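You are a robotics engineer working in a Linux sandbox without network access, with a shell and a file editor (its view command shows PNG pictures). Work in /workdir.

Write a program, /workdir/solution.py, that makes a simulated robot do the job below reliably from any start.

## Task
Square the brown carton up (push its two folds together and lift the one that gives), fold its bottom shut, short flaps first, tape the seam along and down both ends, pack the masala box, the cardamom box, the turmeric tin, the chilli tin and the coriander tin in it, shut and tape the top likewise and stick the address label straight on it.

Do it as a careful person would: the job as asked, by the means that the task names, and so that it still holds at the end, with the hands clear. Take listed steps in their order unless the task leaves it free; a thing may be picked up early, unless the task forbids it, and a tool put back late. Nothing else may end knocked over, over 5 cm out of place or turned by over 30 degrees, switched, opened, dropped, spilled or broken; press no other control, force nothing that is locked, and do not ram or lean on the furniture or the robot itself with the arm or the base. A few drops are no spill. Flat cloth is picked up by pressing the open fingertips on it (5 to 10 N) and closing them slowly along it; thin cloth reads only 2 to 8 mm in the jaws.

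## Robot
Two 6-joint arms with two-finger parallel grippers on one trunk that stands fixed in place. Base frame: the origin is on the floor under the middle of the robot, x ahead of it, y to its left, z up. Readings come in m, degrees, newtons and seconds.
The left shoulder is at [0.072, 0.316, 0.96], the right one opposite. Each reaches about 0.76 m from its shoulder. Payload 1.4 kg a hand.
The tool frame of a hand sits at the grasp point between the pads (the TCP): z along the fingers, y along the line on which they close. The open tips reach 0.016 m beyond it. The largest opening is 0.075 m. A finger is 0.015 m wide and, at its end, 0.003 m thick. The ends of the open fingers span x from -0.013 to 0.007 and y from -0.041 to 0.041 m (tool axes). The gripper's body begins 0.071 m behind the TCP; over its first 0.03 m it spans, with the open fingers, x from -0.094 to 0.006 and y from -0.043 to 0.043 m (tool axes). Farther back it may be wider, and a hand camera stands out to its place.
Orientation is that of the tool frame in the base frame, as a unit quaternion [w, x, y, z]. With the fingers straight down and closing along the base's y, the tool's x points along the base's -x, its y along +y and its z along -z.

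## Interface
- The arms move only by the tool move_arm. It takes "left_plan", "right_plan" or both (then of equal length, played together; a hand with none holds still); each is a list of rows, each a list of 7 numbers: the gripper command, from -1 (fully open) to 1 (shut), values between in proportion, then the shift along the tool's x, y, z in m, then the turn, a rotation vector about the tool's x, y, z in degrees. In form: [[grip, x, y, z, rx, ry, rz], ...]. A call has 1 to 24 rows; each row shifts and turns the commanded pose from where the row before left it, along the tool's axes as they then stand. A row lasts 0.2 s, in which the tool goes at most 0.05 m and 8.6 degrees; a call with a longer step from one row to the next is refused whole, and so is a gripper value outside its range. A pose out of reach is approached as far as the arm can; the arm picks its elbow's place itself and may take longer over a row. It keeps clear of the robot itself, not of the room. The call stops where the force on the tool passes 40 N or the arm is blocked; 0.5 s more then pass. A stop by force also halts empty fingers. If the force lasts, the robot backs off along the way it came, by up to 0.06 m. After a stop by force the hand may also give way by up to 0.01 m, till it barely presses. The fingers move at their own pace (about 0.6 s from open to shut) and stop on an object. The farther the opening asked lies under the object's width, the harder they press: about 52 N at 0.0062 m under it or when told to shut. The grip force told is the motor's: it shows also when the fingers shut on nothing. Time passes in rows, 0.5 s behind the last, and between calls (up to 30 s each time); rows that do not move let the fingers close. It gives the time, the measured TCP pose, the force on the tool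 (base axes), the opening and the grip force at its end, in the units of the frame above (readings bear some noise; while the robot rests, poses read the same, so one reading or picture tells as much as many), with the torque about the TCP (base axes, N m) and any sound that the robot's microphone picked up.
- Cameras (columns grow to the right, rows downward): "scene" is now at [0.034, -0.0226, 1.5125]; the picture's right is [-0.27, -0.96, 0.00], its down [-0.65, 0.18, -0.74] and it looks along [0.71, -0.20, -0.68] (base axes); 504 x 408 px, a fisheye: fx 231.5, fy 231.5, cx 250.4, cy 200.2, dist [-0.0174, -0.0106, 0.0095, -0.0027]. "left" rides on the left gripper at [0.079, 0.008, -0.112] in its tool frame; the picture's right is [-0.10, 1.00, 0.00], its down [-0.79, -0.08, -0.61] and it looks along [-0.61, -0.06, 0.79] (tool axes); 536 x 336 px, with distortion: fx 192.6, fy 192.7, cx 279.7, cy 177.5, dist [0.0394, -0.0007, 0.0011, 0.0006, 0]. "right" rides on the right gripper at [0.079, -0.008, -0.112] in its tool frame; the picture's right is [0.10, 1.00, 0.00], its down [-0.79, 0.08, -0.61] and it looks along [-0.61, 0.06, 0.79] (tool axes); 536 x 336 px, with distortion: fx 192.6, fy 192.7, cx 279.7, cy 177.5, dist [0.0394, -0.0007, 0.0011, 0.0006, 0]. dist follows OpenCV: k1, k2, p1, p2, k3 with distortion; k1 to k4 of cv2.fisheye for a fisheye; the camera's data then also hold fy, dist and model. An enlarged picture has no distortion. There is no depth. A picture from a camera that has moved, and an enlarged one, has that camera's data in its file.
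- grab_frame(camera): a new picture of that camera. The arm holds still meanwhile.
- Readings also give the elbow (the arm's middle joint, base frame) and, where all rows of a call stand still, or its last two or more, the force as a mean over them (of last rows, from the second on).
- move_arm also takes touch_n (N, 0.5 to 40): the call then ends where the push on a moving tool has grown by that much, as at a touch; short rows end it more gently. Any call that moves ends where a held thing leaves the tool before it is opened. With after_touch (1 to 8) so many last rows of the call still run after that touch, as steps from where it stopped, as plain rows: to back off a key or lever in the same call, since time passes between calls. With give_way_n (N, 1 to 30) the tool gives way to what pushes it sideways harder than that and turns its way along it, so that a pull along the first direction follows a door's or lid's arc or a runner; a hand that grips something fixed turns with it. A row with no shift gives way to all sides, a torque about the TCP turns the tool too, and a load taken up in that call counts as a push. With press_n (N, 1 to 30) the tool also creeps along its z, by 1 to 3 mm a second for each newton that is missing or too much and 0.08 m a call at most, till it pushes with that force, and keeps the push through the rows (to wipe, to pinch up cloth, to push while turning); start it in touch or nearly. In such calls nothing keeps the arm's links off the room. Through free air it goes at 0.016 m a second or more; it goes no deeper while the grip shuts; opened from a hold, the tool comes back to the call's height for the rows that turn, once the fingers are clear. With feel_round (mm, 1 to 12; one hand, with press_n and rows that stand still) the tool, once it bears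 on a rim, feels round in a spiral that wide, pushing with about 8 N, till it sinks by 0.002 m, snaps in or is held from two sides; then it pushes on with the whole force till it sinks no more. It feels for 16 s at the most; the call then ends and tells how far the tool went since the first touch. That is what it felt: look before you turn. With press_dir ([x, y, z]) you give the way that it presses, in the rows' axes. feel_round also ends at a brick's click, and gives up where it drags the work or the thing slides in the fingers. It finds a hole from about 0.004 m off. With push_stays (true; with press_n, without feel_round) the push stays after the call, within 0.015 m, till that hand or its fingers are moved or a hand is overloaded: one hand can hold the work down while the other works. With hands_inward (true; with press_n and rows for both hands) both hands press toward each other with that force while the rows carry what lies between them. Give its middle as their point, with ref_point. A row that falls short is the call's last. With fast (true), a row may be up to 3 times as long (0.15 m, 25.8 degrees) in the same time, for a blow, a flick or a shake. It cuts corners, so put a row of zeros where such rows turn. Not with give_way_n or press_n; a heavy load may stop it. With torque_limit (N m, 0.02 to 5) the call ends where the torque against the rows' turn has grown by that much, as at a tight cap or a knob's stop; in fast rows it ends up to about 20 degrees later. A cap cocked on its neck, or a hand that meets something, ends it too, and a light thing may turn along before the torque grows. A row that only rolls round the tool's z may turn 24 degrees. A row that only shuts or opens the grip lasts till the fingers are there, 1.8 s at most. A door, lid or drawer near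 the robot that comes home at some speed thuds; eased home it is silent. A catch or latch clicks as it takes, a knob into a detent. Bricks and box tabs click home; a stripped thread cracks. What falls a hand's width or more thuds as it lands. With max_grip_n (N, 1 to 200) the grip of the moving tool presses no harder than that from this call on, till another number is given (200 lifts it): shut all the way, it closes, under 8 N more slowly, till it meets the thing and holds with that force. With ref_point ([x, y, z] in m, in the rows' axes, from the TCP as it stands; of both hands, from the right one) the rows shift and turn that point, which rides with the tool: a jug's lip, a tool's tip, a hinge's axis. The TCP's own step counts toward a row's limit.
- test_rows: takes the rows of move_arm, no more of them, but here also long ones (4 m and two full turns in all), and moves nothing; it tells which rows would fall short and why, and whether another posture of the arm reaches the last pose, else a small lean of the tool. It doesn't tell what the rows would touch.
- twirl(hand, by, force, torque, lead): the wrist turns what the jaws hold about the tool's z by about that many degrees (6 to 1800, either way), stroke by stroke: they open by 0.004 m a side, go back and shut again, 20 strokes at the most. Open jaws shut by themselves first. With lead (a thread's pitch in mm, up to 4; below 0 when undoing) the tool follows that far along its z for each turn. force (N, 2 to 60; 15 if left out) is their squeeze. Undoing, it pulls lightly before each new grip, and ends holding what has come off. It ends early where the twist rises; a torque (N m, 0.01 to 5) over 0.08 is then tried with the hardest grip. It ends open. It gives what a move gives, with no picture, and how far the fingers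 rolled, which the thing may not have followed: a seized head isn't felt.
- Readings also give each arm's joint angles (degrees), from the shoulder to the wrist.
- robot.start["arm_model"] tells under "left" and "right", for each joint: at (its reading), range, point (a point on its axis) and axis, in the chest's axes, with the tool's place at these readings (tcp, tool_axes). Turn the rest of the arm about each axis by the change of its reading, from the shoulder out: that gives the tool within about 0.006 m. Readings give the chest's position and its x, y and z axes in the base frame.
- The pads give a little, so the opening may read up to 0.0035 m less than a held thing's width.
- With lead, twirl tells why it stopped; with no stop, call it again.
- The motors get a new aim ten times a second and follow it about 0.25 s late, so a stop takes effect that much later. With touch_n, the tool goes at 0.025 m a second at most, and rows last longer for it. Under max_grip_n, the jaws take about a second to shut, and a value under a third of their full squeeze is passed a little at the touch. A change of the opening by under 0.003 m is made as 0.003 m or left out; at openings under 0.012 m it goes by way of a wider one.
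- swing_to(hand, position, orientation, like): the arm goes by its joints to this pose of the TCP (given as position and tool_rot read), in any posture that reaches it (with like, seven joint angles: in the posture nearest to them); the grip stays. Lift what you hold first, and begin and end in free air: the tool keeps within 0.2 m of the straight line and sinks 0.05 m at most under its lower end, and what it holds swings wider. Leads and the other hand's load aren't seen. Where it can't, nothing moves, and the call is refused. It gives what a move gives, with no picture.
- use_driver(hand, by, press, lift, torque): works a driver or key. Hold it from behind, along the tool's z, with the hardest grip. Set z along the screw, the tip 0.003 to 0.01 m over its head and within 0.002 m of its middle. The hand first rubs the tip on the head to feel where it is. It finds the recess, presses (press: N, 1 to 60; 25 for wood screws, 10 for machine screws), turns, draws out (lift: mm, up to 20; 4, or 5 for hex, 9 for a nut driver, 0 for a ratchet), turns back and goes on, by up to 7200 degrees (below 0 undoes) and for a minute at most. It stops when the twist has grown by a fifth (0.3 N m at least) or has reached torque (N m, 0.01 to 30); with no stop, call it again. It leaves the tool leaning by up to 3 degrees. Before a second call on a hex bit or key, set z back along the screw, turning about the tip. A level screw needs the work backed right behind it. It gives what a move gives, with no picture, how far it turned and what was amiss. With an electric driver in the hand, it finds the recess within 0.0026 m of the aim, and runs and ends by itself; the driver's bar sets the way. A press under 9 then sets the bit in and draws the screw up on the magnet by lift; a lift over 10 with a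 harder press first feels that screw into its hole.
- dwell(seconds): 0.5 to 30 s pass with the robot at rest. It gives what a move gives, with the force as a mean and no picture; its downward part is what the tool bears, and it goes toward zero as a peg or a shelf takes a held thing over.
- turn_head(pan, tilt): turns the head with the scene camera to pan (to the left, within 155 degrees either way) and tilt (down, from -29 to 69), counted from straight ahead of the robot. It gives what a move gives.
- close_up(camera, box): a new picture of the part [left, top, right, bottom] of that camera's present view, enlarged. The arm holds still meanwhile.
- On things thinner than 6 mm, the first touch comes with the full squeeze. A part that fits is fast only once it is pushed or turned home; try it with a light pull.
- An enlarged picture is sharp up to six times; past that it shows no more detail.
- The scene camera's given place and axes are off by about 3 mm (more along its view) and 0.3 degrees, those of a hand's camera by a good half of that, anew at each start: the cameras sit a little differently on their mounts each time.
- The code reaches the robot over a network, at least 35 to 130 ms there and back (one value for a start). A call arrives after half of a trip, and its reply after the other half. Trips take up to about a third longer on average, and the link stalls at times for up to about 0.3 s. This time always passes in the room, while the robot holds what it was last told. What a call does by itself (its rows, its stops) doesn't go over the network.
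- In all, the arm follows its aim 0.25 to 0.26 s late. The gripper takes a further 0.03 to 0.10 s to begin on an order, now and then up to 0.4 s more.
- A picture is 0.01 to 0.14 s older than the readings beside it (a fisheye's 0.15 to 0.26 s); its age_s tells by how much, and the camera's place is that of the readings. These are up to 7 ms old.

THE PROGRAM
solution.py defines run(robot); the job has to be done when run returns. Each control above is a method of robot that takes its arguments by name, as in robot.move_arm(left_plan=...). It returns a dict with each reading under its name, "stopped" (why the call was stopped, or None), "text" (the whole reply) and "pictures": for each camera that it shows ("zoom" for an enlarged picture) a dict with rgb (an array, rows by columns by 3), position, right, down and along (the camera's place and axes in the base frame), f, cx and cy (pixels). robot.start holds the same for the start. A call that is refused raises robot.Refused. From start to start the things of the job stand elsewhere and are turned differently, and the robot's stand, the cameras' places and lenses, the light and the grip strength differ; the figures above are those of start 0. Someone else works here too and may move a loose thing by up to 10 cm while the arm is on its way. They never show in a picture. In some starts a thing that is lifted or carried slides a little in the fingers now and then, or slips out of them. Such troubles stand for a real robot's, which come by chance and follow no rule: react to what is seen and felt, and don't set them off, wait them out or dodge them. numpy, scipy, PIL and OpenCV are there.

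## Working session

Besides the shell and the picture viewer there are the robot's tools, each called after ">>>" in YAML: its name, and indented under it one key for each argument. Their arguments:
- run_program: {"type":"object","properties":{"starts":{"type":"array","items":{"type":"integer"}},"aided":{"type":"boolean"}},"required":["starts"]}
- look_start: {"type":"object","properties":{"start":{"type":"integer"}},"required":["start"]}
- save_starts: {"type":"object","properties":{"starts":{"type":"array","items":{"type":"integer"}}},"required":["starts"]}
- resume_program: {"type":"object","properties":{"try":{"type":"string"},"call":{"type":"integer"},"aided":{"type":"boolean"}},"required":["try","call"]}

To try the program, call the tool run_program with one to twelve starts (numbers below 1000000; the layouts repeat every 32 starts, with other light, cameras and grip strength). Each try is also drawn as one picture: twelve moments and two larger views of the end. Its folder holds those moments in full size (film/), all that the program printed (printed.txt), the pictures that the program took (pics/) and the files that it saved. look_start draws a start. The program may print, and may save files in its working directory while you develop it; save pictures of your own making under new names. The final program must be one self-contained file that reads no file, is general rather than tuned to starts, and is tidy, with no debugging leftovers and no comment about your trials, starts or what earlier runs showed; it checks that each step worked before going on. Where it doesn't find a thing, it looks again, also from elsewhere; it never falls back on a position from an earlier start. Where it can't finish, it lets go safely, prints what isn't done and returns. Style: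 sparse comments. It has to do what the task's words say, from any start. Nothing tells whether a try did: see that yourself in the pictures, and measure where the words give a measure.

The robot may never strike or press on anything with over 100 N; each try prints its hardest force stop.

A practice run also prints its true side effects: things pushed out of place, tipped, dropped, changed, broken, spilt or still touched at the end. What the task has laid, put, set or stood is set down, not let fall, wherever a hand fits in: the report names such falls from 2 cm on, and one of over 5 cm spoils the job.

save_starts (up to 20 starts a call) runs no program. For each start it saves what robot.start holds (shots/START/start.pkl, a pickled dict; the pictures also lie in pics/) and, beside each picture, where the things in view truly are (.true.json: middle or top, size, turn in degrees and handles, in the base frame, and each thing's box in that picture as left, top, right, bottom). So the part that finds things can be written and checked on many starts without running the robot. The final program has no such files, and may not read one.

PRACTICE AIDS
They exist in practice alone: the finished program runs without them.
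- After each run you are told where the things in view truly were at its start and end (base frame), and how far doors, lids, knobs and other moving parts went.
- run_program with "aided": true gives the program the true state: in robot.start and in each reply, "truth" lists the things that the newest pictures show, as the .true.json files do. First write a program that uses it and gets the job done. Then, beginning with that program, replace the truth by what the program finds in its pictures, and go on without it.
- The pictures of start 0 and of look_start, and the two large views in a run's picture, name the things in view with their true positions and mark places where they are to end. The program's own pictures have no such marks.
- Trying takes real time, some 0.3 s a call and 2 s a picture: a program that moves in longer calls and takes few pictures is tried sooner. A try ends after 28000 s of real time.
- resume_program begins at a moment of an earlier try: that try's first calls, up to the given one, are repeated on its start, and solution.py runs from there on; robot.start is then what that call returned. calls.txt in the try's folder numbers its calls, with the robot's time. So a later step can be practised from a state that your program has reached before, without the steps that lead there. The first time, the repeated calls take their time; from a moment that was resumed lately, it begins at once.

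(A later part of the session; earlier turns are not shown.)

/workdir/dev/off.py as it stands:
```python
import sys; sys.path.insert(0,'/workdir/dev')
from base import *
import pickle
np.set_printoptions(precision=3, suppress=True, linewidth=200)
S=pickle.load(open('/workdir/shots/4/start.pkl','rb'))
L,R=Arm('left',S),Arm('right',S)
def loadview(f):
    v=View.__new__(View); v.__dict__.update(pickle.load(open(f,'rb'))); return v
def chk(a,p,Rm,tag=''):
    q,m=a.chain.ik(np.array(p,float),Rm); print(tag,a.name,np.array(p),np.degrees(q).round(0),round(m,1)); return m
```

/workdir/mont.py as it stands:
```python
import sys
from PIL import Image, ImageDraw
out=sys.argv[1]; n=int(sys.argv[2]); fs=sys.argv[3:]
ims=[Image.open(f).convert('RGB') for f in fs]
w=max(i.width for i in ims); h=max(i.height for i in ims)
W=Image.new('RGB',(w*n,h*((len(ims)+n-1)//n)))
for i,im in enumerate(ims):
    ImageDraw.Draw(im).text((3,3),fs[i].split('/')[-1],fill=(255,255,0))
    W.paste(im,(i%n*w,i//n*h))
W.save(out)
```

```bash
cd /workdir/dev; sed -n 930,1384p job.py
```

```text
            return {a: fingertip(a, tip(a, s, off), R, -force * out(a, s)) for a, R in hands.items()}

        self.travel(pinch(0, 0.035))
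        self.settle(self.L, self.R, within=0.004)
        self.play(pinch(0, 0, squeeze), step=0.012)
        st(self, 'pinch'), tr(self, 'brown carton')  #D
        self.play(*(pinch(s, 0, squeeze) for s in np.linspace(0, 1, 6)[1:]), step=0.012, rest=1)
        st(self, 'steered'), tr(self, 'brown carton')  #D
        self.play(pinch(1, 0.035), step=0.018)
        self.note_box(vec(*(now + by), 0, *self.flaps), rim)

    def place_box(self, goal, within, degrees):
        for _ in range(6):
            if self.box_at(goal, within, degrees):
                return
            flaps = self.flaps
            self.attempt(self.steer_box, np.array(goal), self.box_at(goal, within, 90))
            self.see_box(self.box.c[2], flaps, (*self.box.c[:2], goal[2]), 90)
        if not self.box_at(goal, 1.6 * within, 1.6 * degrees):
            raise Failed('the carton could not be slid into its place')

    def clamp(self, centre, yaw, roll, force=0.0, off=0.0):
        """The open left fingertips and the shut right ones on the long walls, rolled with the carton."""
        n = yawed(yaw - 90) @ X
        left, right = (centre + s * (WIDTH / 2 + 0.0015 + off) * n for s in (1, -1))
        Rl, Rr = tool(rot(n, roll - 82) @ -Z - n, -n), tool(rot(n, roll - 58) @ -Z + n, n) @ rot(Z, -90)
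        return {self.L: (*self.L.loaded(left - Rl @ (0.005, 0, 0.016), Rl, (-force * n, left)), opening(0.055)),
                self.R: (*self.R.loaded(right - Rr @ (0, 0, 0.017), Rr, (force * n, right)), 1)}

    def roll_over(self):
        """Takes the carton between the hands and lays it on its far end, the open side toward the robot."""
        self.place_box((BENCH[0] + 0.01, BENCH[1], 154), 0.03, 13)
        box, yaw = self.box, 168
        ahead, n = -yawed(yaw) @ X, yawed(yaw - 90) @ X
        middle, foot = box.at(h=0.001 - HEIGHT / 2), vec(max(0.325, self.edge + 0.025), 0.035, TABLE)

        def rolled(angle):
            return foot + rot(n, angle) @ ((FLAP + HEIGHT / 2) * Z - (LENGTH / 2 + 0.002) * ahead)

        self.travel(self.clamp(middle, box.yaw, 0, 0, 0.04))
        self.play(self.clamp(middle, box.yaw, 0, 0, 0.02), step=0.02)
        self.settle(self.L, self.R)
        self.play(self.clamp(middle, box.yaw, 0, 11), step=0.006, turn=2, rest=1)
        st(self, 'clamp'), tr(self, 'brown carton'), print('slack', (self.L.tip - self.R.tip) @ box.n - WIDTH)  #D
        way = [(lifted(middle + (rolled(70) - middle) * s, middle[2] + h), box.yaw + (yaw - box.yaw) * s, 70 * s)
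               for s, h in ((0, 0.048), (0.25, 0.07), (0.5, 0.083), (0.75, 0.083), (1, 0.06))]
        self.play(*(self.clamp(*w, 13) for w in way), step=0.012, turn=4)
        st(self, 'aloft'), tr(self, 'brown carton')  #D
        self.play(*(self.clamp(rolled(a), yaw, a, 13) for a in (70, 80, 90)), step=0.012, turn=4)
        self.play(*(self.clamp(rolled(90), yaw, 85, 0, off) for off in (0.025, 0.045)), step=0.012)
        self.note_upended(vec(*(foot + (FLAP + HEIGHT) / 2 * ahead)[:2], yaw - 180))
        print('lying', self.lying)  #D
        st(self, 'rolled'), tr(self, 'now', 'brown carton')  #D

    def note_upended(self, pose):
        self.lying, self.blocks['carton'] = pose, [slab(pose, (FLAP + HEIGHT, WIDTH + 0.005, LENGTH + 0.005))]

    def stand_upright(self):
        goal = Box(*BENCH, RIM)
        edge = lifted(self.lying, TABLE + LENGTH + 0.002) - yawed(self.lying[2]) @ X * (FLAP + HEIGHT) / 2
        self.stand_up(edge, self.lying[2], goal.at(-LENGTH / 2, 0, FLAP + 0.02))
        self.set_down(goal.at(-LENGTH / 2, 0, FLAP), heading(-goal.t))

    def posture(self, pic):
        """The outline is much the same in all three postures; the top is taped, plain or open."""
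        pic.ignore(self.whole, self.drawings)
        shut, lying = find_box(pic, vec(*BENCH), UPSIDE_RIM, (90, 90, 90, 90), 90), find_upended(pic, vec(self.edge + 0.14, 0.02, -12))
        if shut is not None and np.median(tape_along(pic, shut, UPSIDE_RIM)) > 0.12:
            self.note_box(shut, UPSIDE_RIM)
            return 'upside down'
        if lying is not None and evenly_lit(pic, placed([CORNERS * (0.15, 0.12, 0)], lying, TABLE + LENGTH)):
            self.note_upended(lying)
            return 'on end'
        if (upright := find_box(pic, vec(*BENCH), RIM, (0, 0, 0, 0), 90)) is not None:
            self.note_box(upright, RIM)
            return 'upright'

    def turn_over(self):
        posture = 'upside down'
        for _ in range(8):
            self.attempt(self.stand_upright if posture == 'on end' else self.roll_over)
            posture = self.search('the carton', WIDE_LOOKS, self.posture)
            print('POSTURE', posture)  #D
            if posture == 'upright':
                return
        raise Failed('the carton could not be turned over')

    def spread(self, short, angle):
        """Bends a pair of flaps outward."""
        arms = (self.L, self.R)
        self.reach_flaps(arms, short, 22, -1)
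        self.sweep(arms, short, 22, angle, -1, 1)
        st(self, 'spread'), tr(self, 'now', 'brown carton')  #D
        self.sweep(arms, short, angle, -10, -1)
        self.rise(*arms)
        self.blocks['carton'] = self.box.block(0.07, 0.11)

    def spread_flaps(self):
        self.true_tube((0, 0, 0, 0))
        for short in (False, True):
            self.on_box(self.spread, short, -88)
        self.on_box(self.rest)
        self.see_box(RIM, (-45, -45, -45, -45))


STRIP = np.array([(x, y, z) for x, y in ((0.079, 0.0439), (0.1517, -0.0428), (0.1545, -0.0505), (0.151, -0.059)) for z in (0.005, 0.053)])
WALL, OVER, TAIL = LENGTH / 2 + 0.014, 0.012, -0.04


class Taper(Folder):
    """Steers the gun's roller in the seam's plane: s along the seam, h over the top, with the handle leant ahead."""

    def gun_pose(self, s, h, lean, along=0.0, onto=0.0):
        box, (sin, cos) = self.box, sincos(lean)
        G = np.column_stack([-Z * cos - box.t * sin, Z * sin - box.t * cos, -box.n])
        r = box.at(*(self.shift + (s, 0.0008 * abs(along), h)))
        return self.R.loaded(r + G @ (self.grip[0] - ROLLER), G @ self.grip[1], (along * box.t - onto * Z, r), (5 * Z, r - G @ (0.12, -0.05, 0)))

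    def roll(self, *way, step=0.01):
        self.move({self.R: [self.gun_pose(*w) for w in way]}, step=step, turn=4, rest=1, strict=False)
        at = self.box.local(self.on_gun(ROLLER)) - self.shift
        if way[-1][3:4] != (-1.5,) or 'snap' in self.heard: print('roll', mm(way[-1][:2]), *way[-1][2:], 'at', mm(at), 'F', mm(self.box.local(self.box.c + self.R.force) / 1000), gunerr(self), self.last.get('heard', ''))  #D
        self.R.trim = self.R.trim - 0.5 * at[1] * self.box.n
        return at

    def hover(self, s, h, lean):
        at = self.roll((s, h, lean), step=0.015)
        self.R.trim = self.R.trim - (at[0] - s) * self.box.t - 0.6 * (at[2] - h) * Z

    def sight_roller(self):
        """The arm bends, so the roller is not where its readings put it. A touch on the table and a look tell where it is."""
        R, box = self.R, self.box
        self.shift = vec(0, -0.16, TABLE + OVER - box.c[2])
        self.travel({R: self.gun_pose(-0.06, 0.04, 0)})
        self.check_grip()
        self.roll((-0.06, 0.025, 0))
        self.move({R: [self.gun_pose(-0.06, -0.035, 0)]}, step=0.004, touch_n=7, strict=False)
        high = np.clip(TABLE + OVER - self.on_gun(ROLLER)[2] - 0.002, -0.02, 0.02)
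        print('touch', mm([high]), gunerr(self))  #D
        self.roll((-0.06, 0.04, 0))
        read, strip = self.on_gun(ROLLER), self.on_gun(STRIP)
        pic = self.look(read + 0.04 * Z, 60).ignore(self.whole, self.drawings)
        pic.free *= pic.mask([read + CORNERS * 0.085]) > pic.mask(box_shape((*box.c[:2], box.yaw, 0, *self.flaps), box.c[2]))
        tape = 2 * np.clip(pic.card(), 0, 1) - 1
        off = pic.fit(tape, lambda x: [strip + x], [(a, b, high) for a in (-0.015, 0, 0.015) for b in (-0.015, 0, 0.015)], (0.004, 0.004, 0), 3)
        print('sight', mm(box.local(box.c + off)), round(pic.share(tape, [strip + off]), 2), gunerr(self))  #D
        if pic.share(tape, [strip + off]) < 0.2 or np.linalg.norm(off) > 0.045:
            raise Upset('the roller is not to be seen')
        self.shift = -box.local(box.c + off)

    def check_grip(self):
        if self.gun_slid():
            raise Upset('the tape gun has slid in the fingers')

    def pin(self, at, R, gap, force, above):
        L, p = self.L, at - 0.014 * R[:, 2]
        self.travel({L: (p + above * Z, R, opening(gap))})
        self.settle(L)
        push = 0.3 * force
        for _ in range(4):
            self.move({L: [L.loaded(p, R, (-push * Z, p))]}, step=0.01, rest=2)
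            if L.force[2] > force - 3:
                break
            push += min(0.8 * (force - L.force[2]), 8)
        st(self, 'pin', L)  #D

    def unpin(self, aside):
        self.go(self.L, self.L.p + 0.055 * Z + aside, self.L.R, step=0.015)

    def is_shut(self):
        self.see_box(self.box.c[2], (90, 90, 90, 90))
        raised = flaps_raised(self.picture, (*self.box.c[:2], self.box.yaw), self.box.c[2])
        print('raised', np.round(raised, 2))  #D
        return max(raised) < 0.3

    def hold_shut(self):
        """The open left hand presses both long flaps down."""
        for aside in (0, -0.009, 0.009):
            self.pin(self.box.at(0.06, aside, 0.006), tool(-Z - 0.6 * self.box.t, self.box.t), 0.075, 24, 0.08)
            if self.is_shut():
                return
            self.unpin(0.03 * Z)
        raise Upset('the long flaps cannot be held down')

    def start_tape(self):
        """Rolls up the far end and over its edge. The tape rips off its roll if it has taken."""
        self.travel({self.R: self.gun_pose(-0.15, 0.02, 0)})
        self.check_grip()
        for aside in (0, 0.011, -0.022):
            self.shift[1] += aside
            self.roll((-0.15, 0.02, 0), (-0.15, -0.028, 0), step=0.015)
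            self.hover(-0.15, TAIL, 0)
            self.heard = []
            self.roll((-WALL, TAIL, 0, 9, -1))
            wall = self.roll((-WALL, -0.028, 0, 9, -1))[0]
            self.roll((-WALL, -0.014, 0, 9, -2), (-WALL, -0.008, 0, 1, -1))
            self.roll((-WALL, 0.022, 5, 0, -1))
            if 'rip' in self.heard:
                self.shift[0] += np.clip(wall + WALL - 0.011, -0.01, 0.02)
                self.heard = []
                return self.land_roller()
        raise Upset('the tape does not take')

    def land_roller(self):
        """Sets the roller on the top right at its edge: the tape tears if the roller skips much of it."""
        self.hover(-0.11, 0.024, 12)
        for s in (-0.101, -0.09, -0.079):
            self.roll((s, 0.022, 12))
            if (high := self.roll((s, OVER, 12, 1, 7))[2] - OVER) > -0.007:
                self.shift[2] += high
                return
            self.roll((-WALL, 0.024, 12))
        raise Upset('the roller does not find the top')

    def press_on(self, s, lean):
        at = self.roll((s, OVER, lean, 1, 7))
        if at[0] < s - 0.04 or abs(at[1]) > 0.025:
            raise Upset('the roller has left the seam')
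        return at

    def end_tape(self):
        """Rolls on till the roller drops over the near edge, then down that end, and tips the gun back till its blade cuts."""
        self.shift[2] += self.press_on(0.065, 54)[2] - OVER
        top = self.press_on(0.08, 54)[2]
        for s in np.arange(0.089, 0.16, 0.009):
            if (at := self.press_on(s, 54))[2] < top - 0.0045:
                break
        self.shift[0] += 0.7 * (at[0] - WALL)
        h = -0.016
        at = self.roll((WALL, h, 54, -7, 1))
        whole = 'snap' not in self.heard
        for _ in range(4):
            if at[2] > TAIL + 0.007:
                h += max(TAIL + 0.003 - at[2], -0.016)
                at = self.roll((WALL, h, 54, -7, 1))
        self.heard = []
        for lean in range(54, 13, -5):
            self.roll((WALL, h, lean, -1.5))
            if 'snap' in self.heard:
                break
        self.tape_ran = whole and 'snap' in self.heard
        self.roll((0.145, TAIL, lean), (0.145, 0.05, 10), step=0.015)

    def lay_tape(self):
        self.tape_ran = False
        self.place_box(BENCH, 0.025, 8)
        self.bring_gun(self.park)
        self.take_gun(TAPE_GRIP)
        self.sight_roller()
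        self.hold_shut()
        box = self.box
        self.start_tape()
        self.press_on(-0.05, 15)
        self.unpin(0.02 * box.t)
        self.pin(box.at(0, 0.06, 0.004), tool(-Z - 1.4 * box.n - 0.55 * box.t, -Z), 0.04, 20, 0.03)
        self.press_on(0.02, 34)
        self.end_tape()
        self.unpin(0.03 * box.n)
        self.rest(self.L)
        self.lay_gun(self.park)

    def taped(self):
        shut = self.is_shut()
        box, pic = self.box, self.picture
        richer = tape_along(pic, (*box.c[:2], box.yaw), box.c[2])
        tail, *sides = [pic.share(pic.sat - pic.hue / 60, [box.at(LENGTH / 2, w, -0.034) + CORNERS * (0, 0.016, 0.012) @ yawed(-box.yaw)]) for w in (0, -0.052, 0.052)]
        print('taped', np.round(richer, 2), round(tail - np.mean(sides), 2))  #D
        return shut and self.tape_ran and min(richer) > max(0.08, 0.45 * np.median(richer)) and tail - np.mean(sides) > 0.06

    def tape_seam(self):
        self.until(self.taped, 'the seam is not taped', self.lay_tape, tries=4)


PACKET_SLOTS = ((-0.057, -0.033, 22), (-0.057, 0.033, 22))
TIN_SLOTS = ((0.074, -0.033, 3), (0.074, 0.033, 3), (0.019, 0, 15))


class Packer(Taper):
    def free_slot(self, name):
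        """Place along and across the carton, and pitch of the hand, with room for the thing and the fingers."""
        size = GOODS[name][0]
        slots = np.array([(s + a, w + b, pitch, 0.01 * k + np.hypot(a, b)) for k, (s, w, pitch) in enumerate(TIN_SLOTS if size is TIN else PACKET_SLOTS)
                          for a in np.arange(-0.006, 0.031, 0.003) * -np.sign(s - 0.03) for b in np.arange(-0.036, 0.037, 0.003)])
        slots = slots[(np.abs(slots[:, 0]) < 0.105 - size[0] / 2) & (np.abs(slots[:, 1]) < 0.0365)]
        outline = np.vstack([(RING if size is TIN else CORNERS) * size, [(-0.008, k * (size[1] / 2 + 0.004), 0) for k in (-1, 0, 1)]])
        points = self.box.c + (slots[:, None, :2] + outline[:, :2]) @ np.array([self.box.t, self.box.n])
        points[..., 2] = TABLE + 0.018
        room = np.min([np.ones(len(slots))] + [outside(points, *k).min(1) for blocks in self.inside.values() for k in blocks], axis=0)
        k = np.argmin(slots[:, 3] + 12 * np.maximum(0.004 - room, 0))
        print('slot', name, mm(slots[k, :2]), mm([room[k]]))  #D
        return (*slots[k, :2], int(slots[k, 2]))

    def sight_held(self, name, hang):
        """Where the held thing truly is against the hand's reading, along and across the carton."""
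        L, box = self.L, self.box
        seen = find_held(self.look(L.p, 50), name, vec(*L.p[:2], box.yaw), L.p[2] - hang)
        if seen is None:
            raise Upset(f'the {name} is not to be seen in the hand')
        s, w, _ = np.clip(box.local(seen) - box.local(L.p), -0.02, 0.02)
        self.across.append(w)
        print('held', mm((s, w)), thing(self, name) and mm(box.local(np.array(thing(self, name)['centre'])) - box.local(L.p)))  #D
        return s, np.median(self.across)

    def pack_one(self, name):
        L, box = self.L, self.box
        s, w, pitch = self.free_slot(name)
        self.see_goods(name)
        pitches = sorted(range(0, pitch + 11, 4), key=lambda a: abs(a - pitch))
        if (way := self.grasp(name, pitches)) is None:
            self.set_aside(name, [BENCH_ZONE])
            if (way := self.grasp(name, pitches)) is None:
                raise Failed(f'the {name} cannot be taken upright')
        self.pick(name, way)
        R = rot(box.t, -250 * w) @ yawed(box.yaw + 180) @ rot(Y, -pitch) @ down()
        hang = GRASP_Z - TABLE + 0.00025 * pitch
        spot = lifted(box.at(s, w), TABLE + 0.011 + hang)
        inward = lifted(box.c - spot, 0) * 0.25
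        over = spot + inward + 0.165 * Z
        self.travel({L: (over, L.leant(over, R, 8))})
        self.go(L, spot + inward + 0.11 * Z, R, step=0.02)
        self.settle(L)
        along, across = self.sight_held(name, hang)
        spot, R = spot - along * box.t - across * box.n, rot(box.t, 220 * across) @ R
        self.move({L: [(spot + inward + 0.055 * Z, R), (spot + 0.045 * Z,)]}, step=0.015)
        self.put(spot, L.gap + 0.012)
        intrue(self, name, s, w)  #D
        self.move({L: [(spot + 0.045 * Z,), (spot + inward + 0.11 * Z,), (over, L.leant(over, R, 8))]}, step=0.025)

    def packed(self, name):
        self.see_box(RIM, self.flaps)
        for other in {name, *self.inside}:
            if (pose := find_packed(self.picture, other, (*self.box.c[:2], self.box.yaw), RIM)) is not None:
                self.inside[other] = goods_blocks(other, pose)
        return name in self.inside

    def pack(self):
        self.across, self.inside = [], {}
        for name in GOODS:
            self.until(partial(self.packed, name), f'the {name} is not in the carton', self.pack_one, name)
            del self.goods[name]
            self.blocks.pop(name, None)


ASIDE = -0.028


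def pinch_pose(tip, yaw, pitch):
    """Jaws that close on a level sheet, with their ends at tip."""
    R = yawed(yaw) @ rot(Y, 90 - pitch) @ tool(X, Y)
    return tip - 0.016 * R[:, 2], R


class Job(Packer):
    def return_gun(self):
        self.bring_gun(self.gun_home)

    def turn_box(self):
        self.place_box((*BENCH[:2], 208), 0.03, 7)

    def take_label(self):
        self.persist(self.peel_label, review=lambda: len(self.R.load))

    def peel_label(self):
        R = self.R
        self.see_tools()
        ahead, middle = yawed(self.label[2]) @ X, lifted(self.label, LABEL_Z)
        p, Q = pinch_pose(middle + 0.002 * Z - 0.046 * ahead, self.label[2], 45)
        self.travel({R: (p - 0.05 * Q[:, 2], Q, opening(0.04))})
        self.settle(R)
        seen = find_label_near(self.glance(R), self.label)
        print('label hover', seen is not None and mm((seen - middle) @ yawed(self.label[2])))  #D
        if seen is None or np.linalg.norm(seen - middle) > 0.025:
            raise Upset('the label has been moved')
        p = p + 0.6 * (seen - middle)
        self.go(R, p, step=0.01)
        self.settle(R)
        self.go(R, grip=1, max_grip_n=7)
        self.go(R, grip=1, max_grip_n=200)
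        st(self, 'label', R)  #D
        if not 0.0008 < R.gap < 0.008:
            raise Upset('the label was missed')
        R.load = np.array([[x, 0, z, 0.015] for x in (-0.025, 0.025) for z in (0.03, 0.06, 0.1)])
        self.go(R, p + 0.1 * Z - 0.05 * ahead, step=0.012)

    def label_hold(self, ahead, h):
        return pinch_pose(self.box.at(-ahead, ASIDE, h), self.box.yaw - 180, 58)

    def aim_label(self):
        """Steers the hanging label over its place, by sight."""
        R, box = self.R, self.box
        p, Q = self.label_hold(-0.02, 0.092)
        self.travel({R: (p, Q)})
        self.settle(R)
        edge = p + 0.005 * Q[:, 2]
        for _ in range(4):
            pic = self.look(box.at(0, ASIDE, 0.05), 45)
            pic.free[:] = 1
            seen = find_held_label(pic, edge, box.yaw - 180)
            tr(self, 'address label')  #D
            if seen is None:
                raise Upset('the label is not in the hand')
            off, turned = lifted(seen - edge, 0), seen[2] - box.yaw + 180
            if np.linalg.norm(off) < 0.004 and abs(turned) < 1.5:
                return
            R.trim, R.twist = R.trim - off, yawed(-turned) @ R.twist
            self.go(R, rest=1)

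    def dab(self, at, force, gap=0.0):
        """The left fingertips press on the top."""
        Q = tool(-Z - 0.6 * self.box.n, self.box.n)
        return (*fingertip(self.L, at, Q, -force * Z)[:2], opening(gap))

    def press_label(self, s, w):
        over = self.dab(self.box.at(s, w, 0.045), 0, 0.03)
        self.travel({self.L: over})
        self.settle(self.L)
        self.move({self.L: [self.dab(self.box.at(s, w, 0.002), 8, 0.03)]}, step=0.008, rest=1)
        st(self, 'dab', self.L)  #D
        return over

    def lay_label(self):
        """The free end lands first and the left hand presses it on; then the right hand lets go."""
        L, R, box = self.L, self.R, self.box
        self.aim_label()
        for way in ((-0.02, 0.075), (-0.021, 0.062), (-0.03, 0.048), (-0.039, 0.035), (-0.044, 0.024)):
            self.move({R: [self.label_hold(*way)]}, step=0.008, rest=1)
        over = self.press_label(-0.028, ASIDE)
        R.let_go()
        self.go(R, R.cp + 0.006 * Z, grip=opening(0.015))
        self.go(R, R.cp + 0.04 * box.t, step=0.006)
        self.go(R, R.cp + 0.03 * box.t + 0.05 * Z)
        self.rest(R)
        self.move({L: [over]}, step=0.015)

    def see_label(self):
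        self.rest()
        self.see_box(RIM, (90, 90, 90, 90))
        pose, fits = find_stuck_label(self.picture, vec(*self.box.at(0, ASIDE)[:2], self.box.yaw), RIM + 0.003)
        s, w, _ = self.box.local(pose)
        print('label', mm((s, w)), round(wrap(pose[2] - self.box.yaw, 180), 1), round(fits, 2)), tr(self, 'address label', 'brown carton')  #D
        if fits < 0.6:
            raise Failed('the label is not on the carton')
        return s, w, wrap(pose[2] - self.box.yaw, 180)

    def stick_label(self):
        self.persist(self.lay_label, review=lambda: not len(self.R.load))
        s, w, _ = self.see_label()
        self.persist(lambda: [self.move({self.L: [self.press_label(s + d, w)]}, step=0.015) for d in (0.038, 0, -0.038)])
        if abs(self.see_label()[2]) > 8:
            raise Failed('the label is askew')

    def give_up(self):
        for last in (self.back_off, *(partial(self.set_down_here, a) for a in (self.L, self.R) if len(a.load)), self.rest):
            with suppress(Failed, Upset, self.robot.Refused):
                last()
```

```bash
cd /workdir/dev; cat upto; cat e1.py; cat dbg.py; cat ed.py; cat tapes.py; cat offjob.py; ls /workdir/runs | tail -12; ls /workdir/runs/098_start101 /workdir/runs/098_start101/* | head -60
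```

```text
#!/bin/bash
# usage: upto STAGE [tags to look at]
cd /workdir/dev; echo "LAST = '$1'; PEEK = '$2'.split()" > /tmp/last.py; ./mk.sh e1.py /tmp/last.py
ALL = ['survey', 'square', 'park_gun', 'stand_tube', 'crease_flaps', 'shut_bottom', 'tape_seam', 'turn_over', 'spread_flaps', 'pack', 'shut_top', 'tape_seam2', 'return_gun', 'turn_box', 'take_label', 'stick_label']
def run(robot):
    stages(Job(robot), ALL, LAST)

# ---- development helpers ----
from PIL import Image
import pickle, time, glob, copy, sys
np.set_printoptions(precision=4, suppress=True, linewidth=200)
NPIC = [0]
def shot(b, v, reply=None):
    NPIC[0] += 1
    f = sys._getframe(2); names = []
    while f and len(names) < 1:
        if f.f_code.co_name not in ('search', 'find', '<lambda>', 'look', 'glance'): names.append(f.f_code.co_name)
        f = f.f_back
    name = 'p%03d_%s' % (NPIC[0], names[0])
    Image.fromarray(v.rgb).save(name + '.png')
    if reply and reply.get('truth'): b.last['truth'] = reply['truth']
    d = {k: getattr(v, k) for k in ('o', 'R', 'K', 'fisheye', 'dist', 'blue')}
    d.update(truth=reply and reply.get('truth'), q=(b.L.q, b.R.q), gap=(b.L.gap, b.R.gap), free=np.packbits(v.free > 0))
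    pickle.dump(d, open(name + '.pkl', 'wb'))
PEEK = ()
def st(b, tag, *arms):
    if tag in PEEK: b.look((arms or (b.R,))[0].p - 0.05 * Z, 85)
    for a in arms or (b.L, b.R):
        print('  ', tag, a.name[0], 't%.0f' % b.last['t'], mm(a.p), 'e', mm(a.p - a.cp), 'F', mm(a.force / 1000), 'gap %.1f' % (1000 * a.gap))
def tr(b, *keys):
    out = []
    for t in b.last.get('truth') or []:
        n = t['name'].replace('brown carton ', '')
        if 'now' in t and 'now' in keys and not (abs(t['now']) < 2.5 or 'wall' in n and abs(t['now'] - 90) < 3.5): out.append('%s=%.0f' % (''.join(w[0] for w in n.split()), t['now']))
        elif t['name'] in keys: out.append('%s %s/%.0f/%s' % (n, mm(t.get('centre', t.get('top'))), t.get('yaw'), t.get('tilt')))
    if out: print('   T:', ' '.join(sorted(out)))
def thing(b, name):
    for t in b.last.get('truth') or []:
        if t['name'] == name: return t
def err(b, name, pose):
    t = thing(b, name if name not in ('flat', 'tube', 'box') else 'brown carton'); more = ''
    if not t: return print('seen', name, np.round(pose, 3)) if 'gun' not in name else None
    c, yaw = np.array(t['centre']), t['yaw']
    if name in ('flat', 'tube'):
        yaw += 90; c = c - 0.075 * yawed(yaw) @ Y
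        w = thing(b, 'brown carton left wall') or thing(b, 'brown carton right wall'); more = w and w['now']
    if name == 'address label': yaw += 90
    if name == 'box':
        d = min((s * 0.0765 * yawed(yaw - pose[3]) @ Y for s in (1, -1)), key=lambda d: np.linalg.norm((c + d)[:2] - pose[:2])); c = c + d; more = t['tilt']
    e = (1000 * (pose[:2] - c[:2])).round()
    if name not in ('box', 'tube', 'flat'):
        if np.abs(e).max() < 5.5 and ('tin' in name or abs(wrap(pose[2] - yaw, 180)) < 6): return
    print('seen', name, mm(pose[:2]), mm(pose[2:] / 1000), 'err', mm(e / 1000), round(wrap(pose[2] - yaw, 180), 1), more)
def truebox(b):
    t = thing(b, 'brown carton')
    if not t: return b.box
    c = np.array(t['centre']); k = min((t['yaw'], t['yaw'] + 180), key=lambda a: abs(wrap(a - b.box.yaw)))
    n = yawed(k - 90) @ X
    c = min((c + s * 0.0765 * n for s in (1, -1)), key=lambda p: np.linalg.norm((p - b.box.c)[:2]))
    return Box(*c[:2], k, b.box.c[2])
def gunerr(b):
    g = thing(b, 'red tape gun')
    if not g: return ''
    c, h = np.array(g['centre']), np.array(g['handles'][0])
    ec, eh = c - b.on_gun(vec(0, 0, 0.029)), h - b.on_gun(vec(-0.0927, -0.0178, 0.029))
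    e = ec + 1.5 * (ec - eh)
    return 'err ' + mm(b.box.local(b.box.c + e)) + ' true ' + mm(truebox(b).local(b.on_gun(ROLLER) + e))
def mm(v): return ','.join('%d' % round(1000 * x) for x in v)
def intrue(b, name, s, w):
    t = thing(b, name)
    if t: print('   inside', name, mm(truebox(b).local(np.array(t['centre'])) - (s, w, -0.077)), round(wrap(t['yaw'] - b.box.yaw, 180)), t.get('tilt'))
_take = Body.take
_KNOWN = ('stopped', 'text', 'truth', 'pictures', 'chest', 'head pan', '_position', '_tool_rot', '_contact_force', '_mean force', '_wrist_torque', '_finger_gap', '_gripper_force', '_joint angles', '_elbow', 'joints allow', 'stops so far')
def _logtake(self, r):
    for k in r:
        if k != 't' and not any(s in k for s in _KNOWN) and not (k == 'heard' and set(r[k].split(', ')) == {'rip'}): print('   [t=%s] %s: %s' % (r.get('t'), k, r[k]))
    if r.get('stopped'): print('   [t=%s] STOP %s' % (r.get('t'), r['stopped'].split(';')[0].split('(the read')[0]))
    return _take(self, r)
Body.take = _logtake
_route = Body.route
def _logroute(self, arm, goal, gap, **k):
    way = _route(self, arm, goal, gap, **k)
    Q = np.vstack([np.linspace(a, b, 2 + int(np.abs(b - a).max() / 0.07)) for a, b in zip(way, way[1:])])
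    r = self.room(arm, Q, gap)
    if r.min() < min(r[0], r[-1], 0.015) - 0.006 or r[-1] < -0.004: print('   TIGHT route', arm.name, r[[0, r.argmin(), -1]].round(3), sys._getframe(2).f_code.co_name)
    return way
Body.route = _logroute
class Counted:
    def __init__(self, robot): self.__dict__.update(real=robot, n=0)
    def __getattr__(self, k):
        v = getattr(self.real, k)
        if k in ('start', 'Refused'): return v
        def call(*a, **kw):
            self.n += 1
            return v(*a, **kw)
        return call
def _key(b): return np.r_[b.last['t'] * 0.002, b.L.p, b.R.p]
def mark(b, name):
    b.go(b.R)
    d = {k: v for k, v in b.__dict__.items() if k not in ('robot', 'L', 'R', 'last', 'whole', 'box', 'picture')}
    d['whole'] = {k: getattr(b.whole, k) for k in ('o', 'R', 'K', 'fisheye', 'dist', 'blue', 'rgb')}
    if getattr(b, 'box', None): d['box'] = (*b.box.c[:2], b.box.yaw, b.box.c[2])
    arms = [{k: getattr(x, k) for k in ('cp', 'cR', 'sent', 'trim', 'twist', 'grip', 'load')} for x in (b.L, b.R)]
    pickle.dump((_key(b), name, d, arms, b.robot.n), open('mark_%03d_%s.pkl' % (b.robot.n, name), 'wb'))
    print('== %s @%d t=%.0f cpu=%.0f' % (name, b.robot.n, b.last['t'], time.process_time()))
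def resume(b):
    b.robot = Counted(b.robot)
    if b.last['t'] < 0.5: return None
    best = min(((np.abs(m[0] - _key(b)).sum(), i, m) for i, m in enumerate(pickle.load(open(f, 'rb')) for f in sorted(glob.glob('/workdir/runs/*/mark_*.pkl'))[::-1][:500])), key=lambda k: (round(k[0], 3), k[1]))
    _, name, d, arms, b.robot.n = best[2]
    w = Picture.__new__(Picture); w.__dict__.update(d['whole']); d['whole'] = w
    if 'box' in d: d['box'] = Box(*d['box'])
    d['blocks']['trunk'] = b.blocks['trunk']
    x, low, high = d['card']; d['blocks']['card'] = [(vec(x, (low + high) / 2, TABLE) + rot(Y, 20) @ (0.06, 0, 0.15), rot(Y, 20), vec(0.12, high - low, 0.3))]
    if 'box' in d and d['box'].c[2] < 0.87: d['box'].c[2] = RIM
    b.__dict__.update(d)
    for x, s in zip((b.L, b.R), arms): x.__dict__.update(s)
    print('resumed after', name, round(best[0], 4))
    return name
import builtins
LOG = open('log.txt', 'w')
def print(*a, **k):
    builtins.print(*a, file=LOG, flush=True)
def stages(b, names, last=None):
    done = resume(b)
    for name in names[names.index(done) + 1 if done else 0:]:
        try: getattr(b, name.rstrip('0123456789'))()
        except (Failed, Upset) as e:
            builtins.print('FAILED', name, e); print('FAILED', name, e); b.look(vec(0.42, 0, 0.8), 110); tr(b, 'now', 'brown carton'); return
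        mark(b, name)
        if name == last: return
def sub(s, a, b, new):
    assert s.count(a) == 1, (s.count(a), a)
    i = s.index(a); j = s.index(b, i); return s[:i] + new + s[j:]
def rep(s, a, b):
    assert s.count(a) == 1, (s.count(a), a); return s.replace(a, b)
class F:
    def __init__(self, name): self.name = name
    def __enter__(self): self.s = open(self.name).read(); return self
    def __exit__(self, t, *a):
        if t is None: open(self.name, 'w').write(self.s)
    def sub(self, a, b, new): self.s = sub(self.s, a, b, new)
    def rep(self, a, b): self.s = rep(self.s, a, b)
import glob, re, sys
for f in sorted(glob.glob('/workdir/runs/*/log.txt')):
    if f.split('/')[3][:3] < sys.argv[1]: continue
    out = []
    for l in open(f):
        m = re.match(r'roll (-?\d+),(-?\d+) (\S+) ?(\S*) ?(\S*) ?at (\S+) F (\S+) err (\S+) true (-?\d+),(-?\d+),(-?\d+) ?(.*)', l)
        if not m: continue
        s, h = int(m[1]), int(m[2])
        if s == -60: 
            if h == 25 and out: print(f.split('/')[3], ' '.join(out)); out = []
            continue
        if m[4] in ('', '1', '0') and m[5] in ('', '2') and 'snap' not in m[12]: continue
        out.append('%s/%s%s' % (m[9], m[11], 'S' * m[12].count('snap') + ('r' if 'rip' in m[12] and 'snap' not in m[12] else '')))
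    if out: print(f.split('/')[3], ' '.join(out))
from offsee import *
exec(open('/workdir/dev/job.py').read())
def job(f):
    m = pickle.load(open(f, 'rb'))
    class Rb: start = S
    b = (globals().get('Job') or Folder)(Rb); b.__dict__.update({k: v for k, v in m[2].items() if k != 'whole'})
    if 'box' in m[2]: b.box = Box(*m[2]['box'])
    b.L.q = b.L.chain.ik(vec(0, 0.54, 0.96), down(105))[0]; b.R.q = b.R.chain.ik(vec(0, -0.44, 0.96), down(-105))[0]
    return b
def rooms(b, a, p, Rm, gap):
    q, m = a.chain.ik(p, Rm); c, r = a.balls(q, gap)
    out = {n: min((float((d := outside(c[0], *k) - r).min().round(3)), int(d.argmin()) - len(r)) for k in ks) for n, ks in b.blocks.items()}
    return round(float(m)), {n: v for n, v in out.items() if v[0] < 0.025}
093_start67
094_start67
095_start67
096_start96
096_start97
096_start98
096_start99
097_start96
098_start100
098_start101
098_start102
098_start103
/workdir/runs/098_start101/calls.txt
/workdir/runs/098_start101/film.png
/workdir/runs/098_start101/log.txt
/workdir/runs/098_start101/mark_009_survey.pkl
/workdir/runs/098_start101/mark_105_square.pkl
/workdir/runs/098_start101/mark_123_park_gun.pkl
/workdir/runs/098_start101/mark_141_stand_tube.pkl
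/workdir/runs/098_start101/mark_183_crease_flaps.pkl
/workdir/runs/098_start101/mark_248_shut_bottom.pkl
/workdir/runs/098_start101/p001_stages.pkl
/workdir/runs/098_start101/p001_stages.png
/workdir/runs/098_start101/p002_see_goods.pkl
/workdir/runs/098_start101/p002_see_goods.png
/workdir/runs/098_start101/p003_see_tools.pkl
/workdir/runs/098_start101/p003_see_tools.png
/workdir/runs/098_start101/p004_see_flat.pkl
/workdir/runs/098_start101/p004_see_flat.png
/workdir/runs/098_start101/p005_see_flat.pkl
/workdir/runs/098_start101/p005_see_flat.png
/workdir/runs/098_start101/p006_pick.pkl
/workdir/runs/098_start101/p006_pick.png
/workdir/runs/098_start101/p007_pick.pkl
/workdir/runs/098_start101/p007_pick.png
/workdir/runs/098_start101/p008_pick.pkl
/workdir/runs/098_start101/p008_pick.png
/workdir/runs/098_start101/p009_see_flat.pkl
/workdir/runs/098_start101/p009_see_flat.png
/workdir/runs/098_start101/p010_see_flat.pkl
/workdir/runs/098_start101/p010_see_flat.png
/workdir/runs/098_start101/p011_see_tube.pkl
/workdir/runs/098_start101/p011_see_tube.png
/workdir/runs/098_start101/p012_see_tube.pkl
/workdir/runs/098_start101/p012_see_tube.png
/workdir/runs/098_start101/p013_see_tools.pkl
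/workdir/runs/098_start101/p013_see_tools.png
/workdir/runs/098_start101/p014_take_gun.pkl
/workdir/runs/098_start101/p014_take_gun.png
/workdir/runs/098_start101/p015_see_tools.pkl
/workdir/runs/098_start101/p015_see_tools.png
/workdir/runs/098_start101/p016_see_tube.pkl
/workdir/runs/098_start101/p016_see_tube.png
/workdir/runs/098_start101/p017_stands.pkl
/workdir/runs/098_start101/p017_stands.png
/workdir/runs/098_start101/p018_see_box.pkl
/workdir/runs/098_start101/p018_see_box.png
/workdir/runs/098_start101/p019_see_box.pkl
/workdir/runs/098_start101/p019_see_box.png
/workdir/runs/098_start101/p020_see_box.pkl
/workdir/runs/098_start101/p020_see_box.png
/workdir/runs/098_start101/p021_see_box.pkl
/workdir/runs/098_start101/p021_see_box.png
/workdir/runs/098_start101/p022_see_box.pkl
/workdir/runs/098_start101/p022_see_box.png
/workdir/runs/098_start101/p023_see_box.pkl
/workdir/runs/098_start101/p023_see_box.png
/workdir/runs/098_start101/p024_see_box.pkl
/workdir/runs/098_start101/p024_see_box.png
/workdir/runs/098_start101/p025_see_tools.pkl
/workdir/runs/098_start101/p025_see_tools.png
/workdir/runs/098_start101/p026_take_gun.pkl
```

```bash
cd /workdir; cat dev/mk.sh; ./lg1 098 101 "== crease_flaps" 32; echo; ./lg1 098 102 "== crease_flaps" 32; echo; ./lg1 098 103 "== crease_flaps" 32
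```

```text
#!/bin/bash
cd /workdir/dev; cat base.py see.py job.py dbg.py "$@" > /workdir/solution.py; python3 -m py_compile /workdir/solution.py; python3 -m pyflakes /workdir/solution.py 2>/dev/null
== crease_flaps @183 t=383 cpu=23
 T: bc 468,83,866/149/90 lbf=125 rbf=101
short [([ 0.055, -0.01 , -0.021]), ([-0.066, -0.011, -0.019])]
 T: bc 471,81,866/149/90 lbf=65 rbf=51
 nip r t427 526,-42,893 e 1,-1,10 F -6,-2,10 gap 9.1
 T: bc 466,76,873/154/90 lbf=172
 T: bc 468,76,866/155/90 lbf=119 rbf=51
 [t=440.9] STOP stopped in row 6 (right hand): the held thing left the tool
 nip r t442 347,60,898 e -2,1,0 F -2,-3,3 gap 8.6
 T: bbf=6 bc 487,50,866/146/90 rbf=172
 T: bc 488,60,866/144/90 lbf=96 rbf=98
seen box 440,0 144,0,90,90,0,0 err -3,2 -0.3 90
 both l t475 487,67,978 e 3,6,1 F 2,1,4 gap 2.6
 both r t475 396,-65,975 e 1,-3,-2 F -2,-1,2 gap 2.6
 T: bc 484,55,866/144/90 fbf=-4 lbf=96 rbf=98
 bent l t477 480,87,979 e 6,2,2 F 6,-2,4 gap 2.6
 bent r t477 399,-52,977 e 3,-7,0 F 1,1,5 gap 2.6
 T: bc 478,72,868/148/90 fbf=-4 lbf=96 rbf=98
seen box 437,8 149,0,90,90,0,-1 err -3,2 -0.3 90
 T: bbf=17 bc 487,80,866/148/90 fbf=44 lbf=96 rbf=98
long [([-0.002, 0.045, 0.043]), ([ 0.007, -0.052, 0.038])]
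 shut l t515 447,40,932 e 3,-10,16 F -1,-2,7 gap 0.0
 shut r t515 405,-32,917 e -2,0,-1 F -4,-2,-1 gap 0.0
 T: bc 506,116,866/150/88 fbf=59 lbf=96 rbf=98
seen box 467,45 150,0,90,90,28,90 err -2,-2 0.1 90
== shut_bottom @248 t=532 cpu=32
 pinch l t547 501,126,895 e 22,22,-11 F 8,13,2 gap 0.0
 pinch r t547 432,-25,906 e -15,-18,-16 F -9,-16,4 gap 0.0
 T: bc 509,113,866/150/90
 steered l t549 479,99,896 e 30,19,-10 F 9,12,1 gap 0.0
 steered r t549 400,-49,903 e -15,-16,-19 F -1,-8,4 gap 0.0
 T: bc 487,84,869/146/91

== crease_flaps @185 t=384 cpu=24
 T: bbf=-4 bc 476,85,866/151/90 lbf=119 rbf=126
short [([ 0.062, -0.014, -0.022]), ([-0.063, -0.015, -0.024])]
 T: bbf=-4 bc 477,85,866/151/90 lbf=61 rbf=66
 nip r t429 530,-33,895 e -1,0,11 F -4,0,15 gap 8.2
 T: bc 462,79,870/157/90 bw=94 lbf=172 lw=86
 T: bbf=-3 bc 460,82,866/158/90 lbf=121 rbf=65
 [t=442.3] STOP stopped in row 6 (right hand): the held thing left the tool
 nip r t444 345,56,902 e -1,0,1 F 1,1,10 gap 8.2
 T: bc 476,48,868/147/90 fbf=-4 rbf=172
 T: bc 482,67,866/146/90 lbf=96 rbf=96
seen box 437,2 147,0,90,90,-4,0 err -2,-2 0.9 90
 both l t477 478,68,976 e 0,2,-1 F -3,2,1 gap 2.6
 both r t477 397,-62,980 e 1,0,3 F -1,-1,0 gap 2.7
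 T: bbf=-4 bc 483,67,867/148/89 fbf=-5 lbf=96 rbf=96
 bent l t479 476,87,977 e 2,1,0 F 5,-3,4 gap 2.6
 bent r t479 398,-48,980 e 2,-3,3 F -3,-4,0 gap 2.6
 T: bbf=-4 bc 481,83,868/150/89 fbf=-5 ftf=3 lbf=96 rbf=96
seen box 442,16 150,0,90,90,-4,-2 err -3,0 0.4 90
 T: bbf=52 bc 472,62,866/147/90 fbf=11 lbf=96 rbf=96
long [([-0.003, 0.045, 0.041]), ([ 0.005, -0.046, 0.042])]
 shut l t517 444,54,918 e -3,-4,2 F 0,1,2 gap 0.0
 shut r t517 421,-16,924 e 8,9,6 F 0,0,4 gap 0.0
 T: bbf=45 bc 439,26,867/151/90 lbf=96 rbf=96
seen box 407,-33 151,0,90,90,63,32 err 1,4 -1.4 90
== shut_bottom @250 t=534 cpu=33
 pinch l t548 437,45,899 e 16,16,-8 F 6,11,3 gap 0.0
 pinch r t548 370,-101,906 e -17,-12,-15 F -9,-14,3 gap 0.0
 T: bc 448,42,866/152/90
 steered l t551 472,96,897 e 24,17,-9 F 1,8,0 gap 0.0
 steered r t551 398,-47,906 e -17,-15,-17 F -9,-12,0 gap 0.0
 T: bc 482,91,866/150/90

== crease_flaps @154 t=337 cpu=21
 T: bc 478,82,866/150/90 lbf=116 rbf=114
short [([ 0.056, -0.014, -0.021]), ([-0.057, -0.01 , -0.02 ])]
 T: bc 478,81,866/150/90 lbf=60 rbf=59
 nip r t381 531,-37,883 e 0,1,-1 F 8,4,3 gap 9.4
 T: bc 474,75,866/153/90 lbf=172
 T: bc 480,71,866/150/90 lbf=125 rbf=58
 nip r t396 351,63,895 e 5,-4,12 F 0,-2,16 gap 8.1
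 T: bbf=4 bc 494,65,867/150/90 btf=-4 ftf=3 rbf=172
 T: bc 494,68,866/149/90 lbf=98 rbf=99
seen box 450,1 150,0,90,90,-4,4 err -5,-1 0.7 90
 both l t427 489,69,976 e 1,2,-1 F 0,1,1 gap 2.6
 both r t427 414,-64,980 e 2,0,3 F -2,-2,1 gap 2.6
 T: bbf=-3 bc 492,65,867/150/90 fbf=-4 lbf=98 rbf=99
 bent l t429 478,85,976 e 4,0,-1 F 4,-2,4 gap 2.6
 bent r t429 399,-47,981 e 3,-2,4 F -1,-5,0 gap 2.6
 T: bbf=-3 bc 480,78,867/149/90 fbf=-4 lbf=98 rbf=99
seen box 438,15 150,0,90,90,-1,-2 err -3,2 0.6 90
 T: bbf=39 bc 477,73,866/149/90 fbf=36 lbf=98 rbf=99
long [([0.001, 0.042, 0.043]), ([ 0.004, -0.048, 0.043])]
 shut l t466 448,48,932 e 4,-9,16 F 3,4,14 gap 0.0
 shut r t466 415,-15,935 e 6,11,17 F 1,-2,14 gap 0.0
 T: bbf=91 bc 477,73,866/149/90 fbf=90 lbf=98 rbf=99
seen box 436,11 149,0,90,90,50,51 err -4,2 0.2 90
== shut_bottom @214 t=482 cpu=30
gun hover (([ 1., -8., 0.]), (0.2))
 gun r t495 334,-198,769 e 0,-1,2 F 0,0,4 gap 21.8
same grip 0.95
roll -60,25 0 at -65,5,29 F 0,0,-2 err 4,-10,-8 true -61,-165,-145 
 [t=509.1] STOP stopped in row 11 (right hand): the force on the tool changed by as much as was asked
touch -6 err 3,-8,-9 true -65,-153,-170
roll -60,40 0 at -66,6,44 F -3,1,-5 err 3,-11,-9 true -63,-165,-130 
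```

```bash
cd /workdir; python3 mont.py /tmp/m.png 4 runs/098_start101/p02[1-4]*.png runs/098_start102/p02[2-5]*.png; ls runs/098_start102/*.png | head -40 | xargs -n1 basename | tr '\n' ' '
```

```text
film.png p001_stages.png p002_see_goods.png p003_see_tools.png p004_see_flat.png p005_see_flat.png p006_pick.png p007_pick.png p008_pick.png p009_pick.png p010_pick.png p011_see_flat.png p012_see_tube.png p013_see_tube.png p014_see_tools.png p015_take_gun.png p016_see_tools.png p017_see_tube.png p018_stands.png p019_see_box.png p020_see_box.png p021_see_box.png p022_see_box.png p023_see_box.png p024_see_box.png p025_see_box.png p026_see_tools.png p027_take_gun.png p028_in_hand.png p029_in_hand.png p030_sight_roller.png p031_see_box.png p032_see_box.png p033_see_box.png p034_see_box.png p035_see_box.png p036_in_hand.png p037_in_hand.png p038_see_box.png p039_see_box.png 
```

```bash
cd /workdir; python3 mont.py /tmp/m.png 3 runs/098_start101/p023*.png runs/098_start102/p024*.png $(ls runs/098_start103/p0*see_box.png | sed -n 6p); cat mont.py; cat dev/t28.py dev/offsee.py
```

```text
import sys
from PIL import Image, ImageDraw
out=sys.argv[1]; n=int(sys.argv[2]); fs=sys.argv[3:]
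ims=[Image.open(f).convert('RGB') for f in fs]
w=max(i.width for i in ims); h=max(i.height for i in ims)
W=Image.new('RGB',(w*n,h*((len(ims)+n-1)//n)))
for i,im in enumerate(ims):
    ImageDraw.Draw(im).text((3,3),fs[i].split('/')[-1],fill=(255,255,0))
    W.paste(im,(i%n*w,i//n*h))
W.save(out)
from offjob import *
from PIL import Image
def load(f):
    d = pickle.load(open(f + '.pkl', 'rb')); K = d['K']
    p = Picture(dict(rgb=np.array(Image.open(f + '.png')), position=d['o'], right=d['R'][:, 0], down=d['R'][:, 1], along=d['R'][:, 2], f=K[0, 0], fy=K[1, 1], cx=K[0, 2], cy=K[1, 2], dist=d['dist'], model='fisheye' if d['fisheye'] else 'pin'), d['blue'])
    p.free = np.unpackbits(d['free'])[:p.free.size].reshape(p.free.shape).astype(np.float32); p.truth = d['truth']
    return p
if __name__ == '__main__':
  ims = []
  for f in sorted(glob.glob('/workdir/runs/068*/p*_see_box.png')):
    whole = load(f.rsplit('/', 1)[0] + '/p001_stages'); pic = load(f[:-4])
    x, low, high = find_table(whole)[3]
    m = whole.mask([CORNERS * (0.12, high - low, 0.3) + (x + 0.06, (low + high) / 2, TABLE + 0.15)]) & (whole.card() > 0.1)
    m[whole.on_plane(np.stack(np.meshgrid(np.arange(504), np.arange(408)), -1), TABLE)[..., 0] < x] = 0
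    pic.ignore(whole, cv2.dilate(m, np.ones((3, 3), np.uint8)))
    t0 = time.time(); pose = find_box(pic, vec(*BENCH), UPSIDE_RIM, (0, 0, 0, 0)); print(f, pose, time.time() - t0)
    im = (pic.rgb * (0.5 + 0.5 * pic.free[..., None])).astype(np.uint8)
    if pose is not None: draw(im, pic, box_shape(pose, UPSIDE_RIM))
    ims.append(im)
  Image.fromarray(np.hstack(ims)).save('/tmp/a.png')
from off import *
from lay import layout, flat
import glob, json, time
exec(open('/workdir/dev/see.py').read())
def loadpic(f, blue=None, mount=np.zeros(6)):
    d = pickle.load(open(f, 'rb')); K = d['K']
    return Picture(dict(rgb=d['rgb'], position=d['o'], right=d['R'][:, 0], down=d['R'][:, 1], along=d['R'][:, 2], f=K[0, 0], fy=K[1, 1], cx=K[0, 2], cy=K[1, 2], dist=d['dist'], model='fisheye' if d['fisheye'] else 'pin'), blue, mount)
def draw(im, pic, parts, col=(0, 255, 0)):
    cv2.drawContours(im, cv2.findContours(pic.mask(parts), cv2.RETR_LIST, cv2.CHAIN_APPROX_NONE)[0], -1, col, 1)
```

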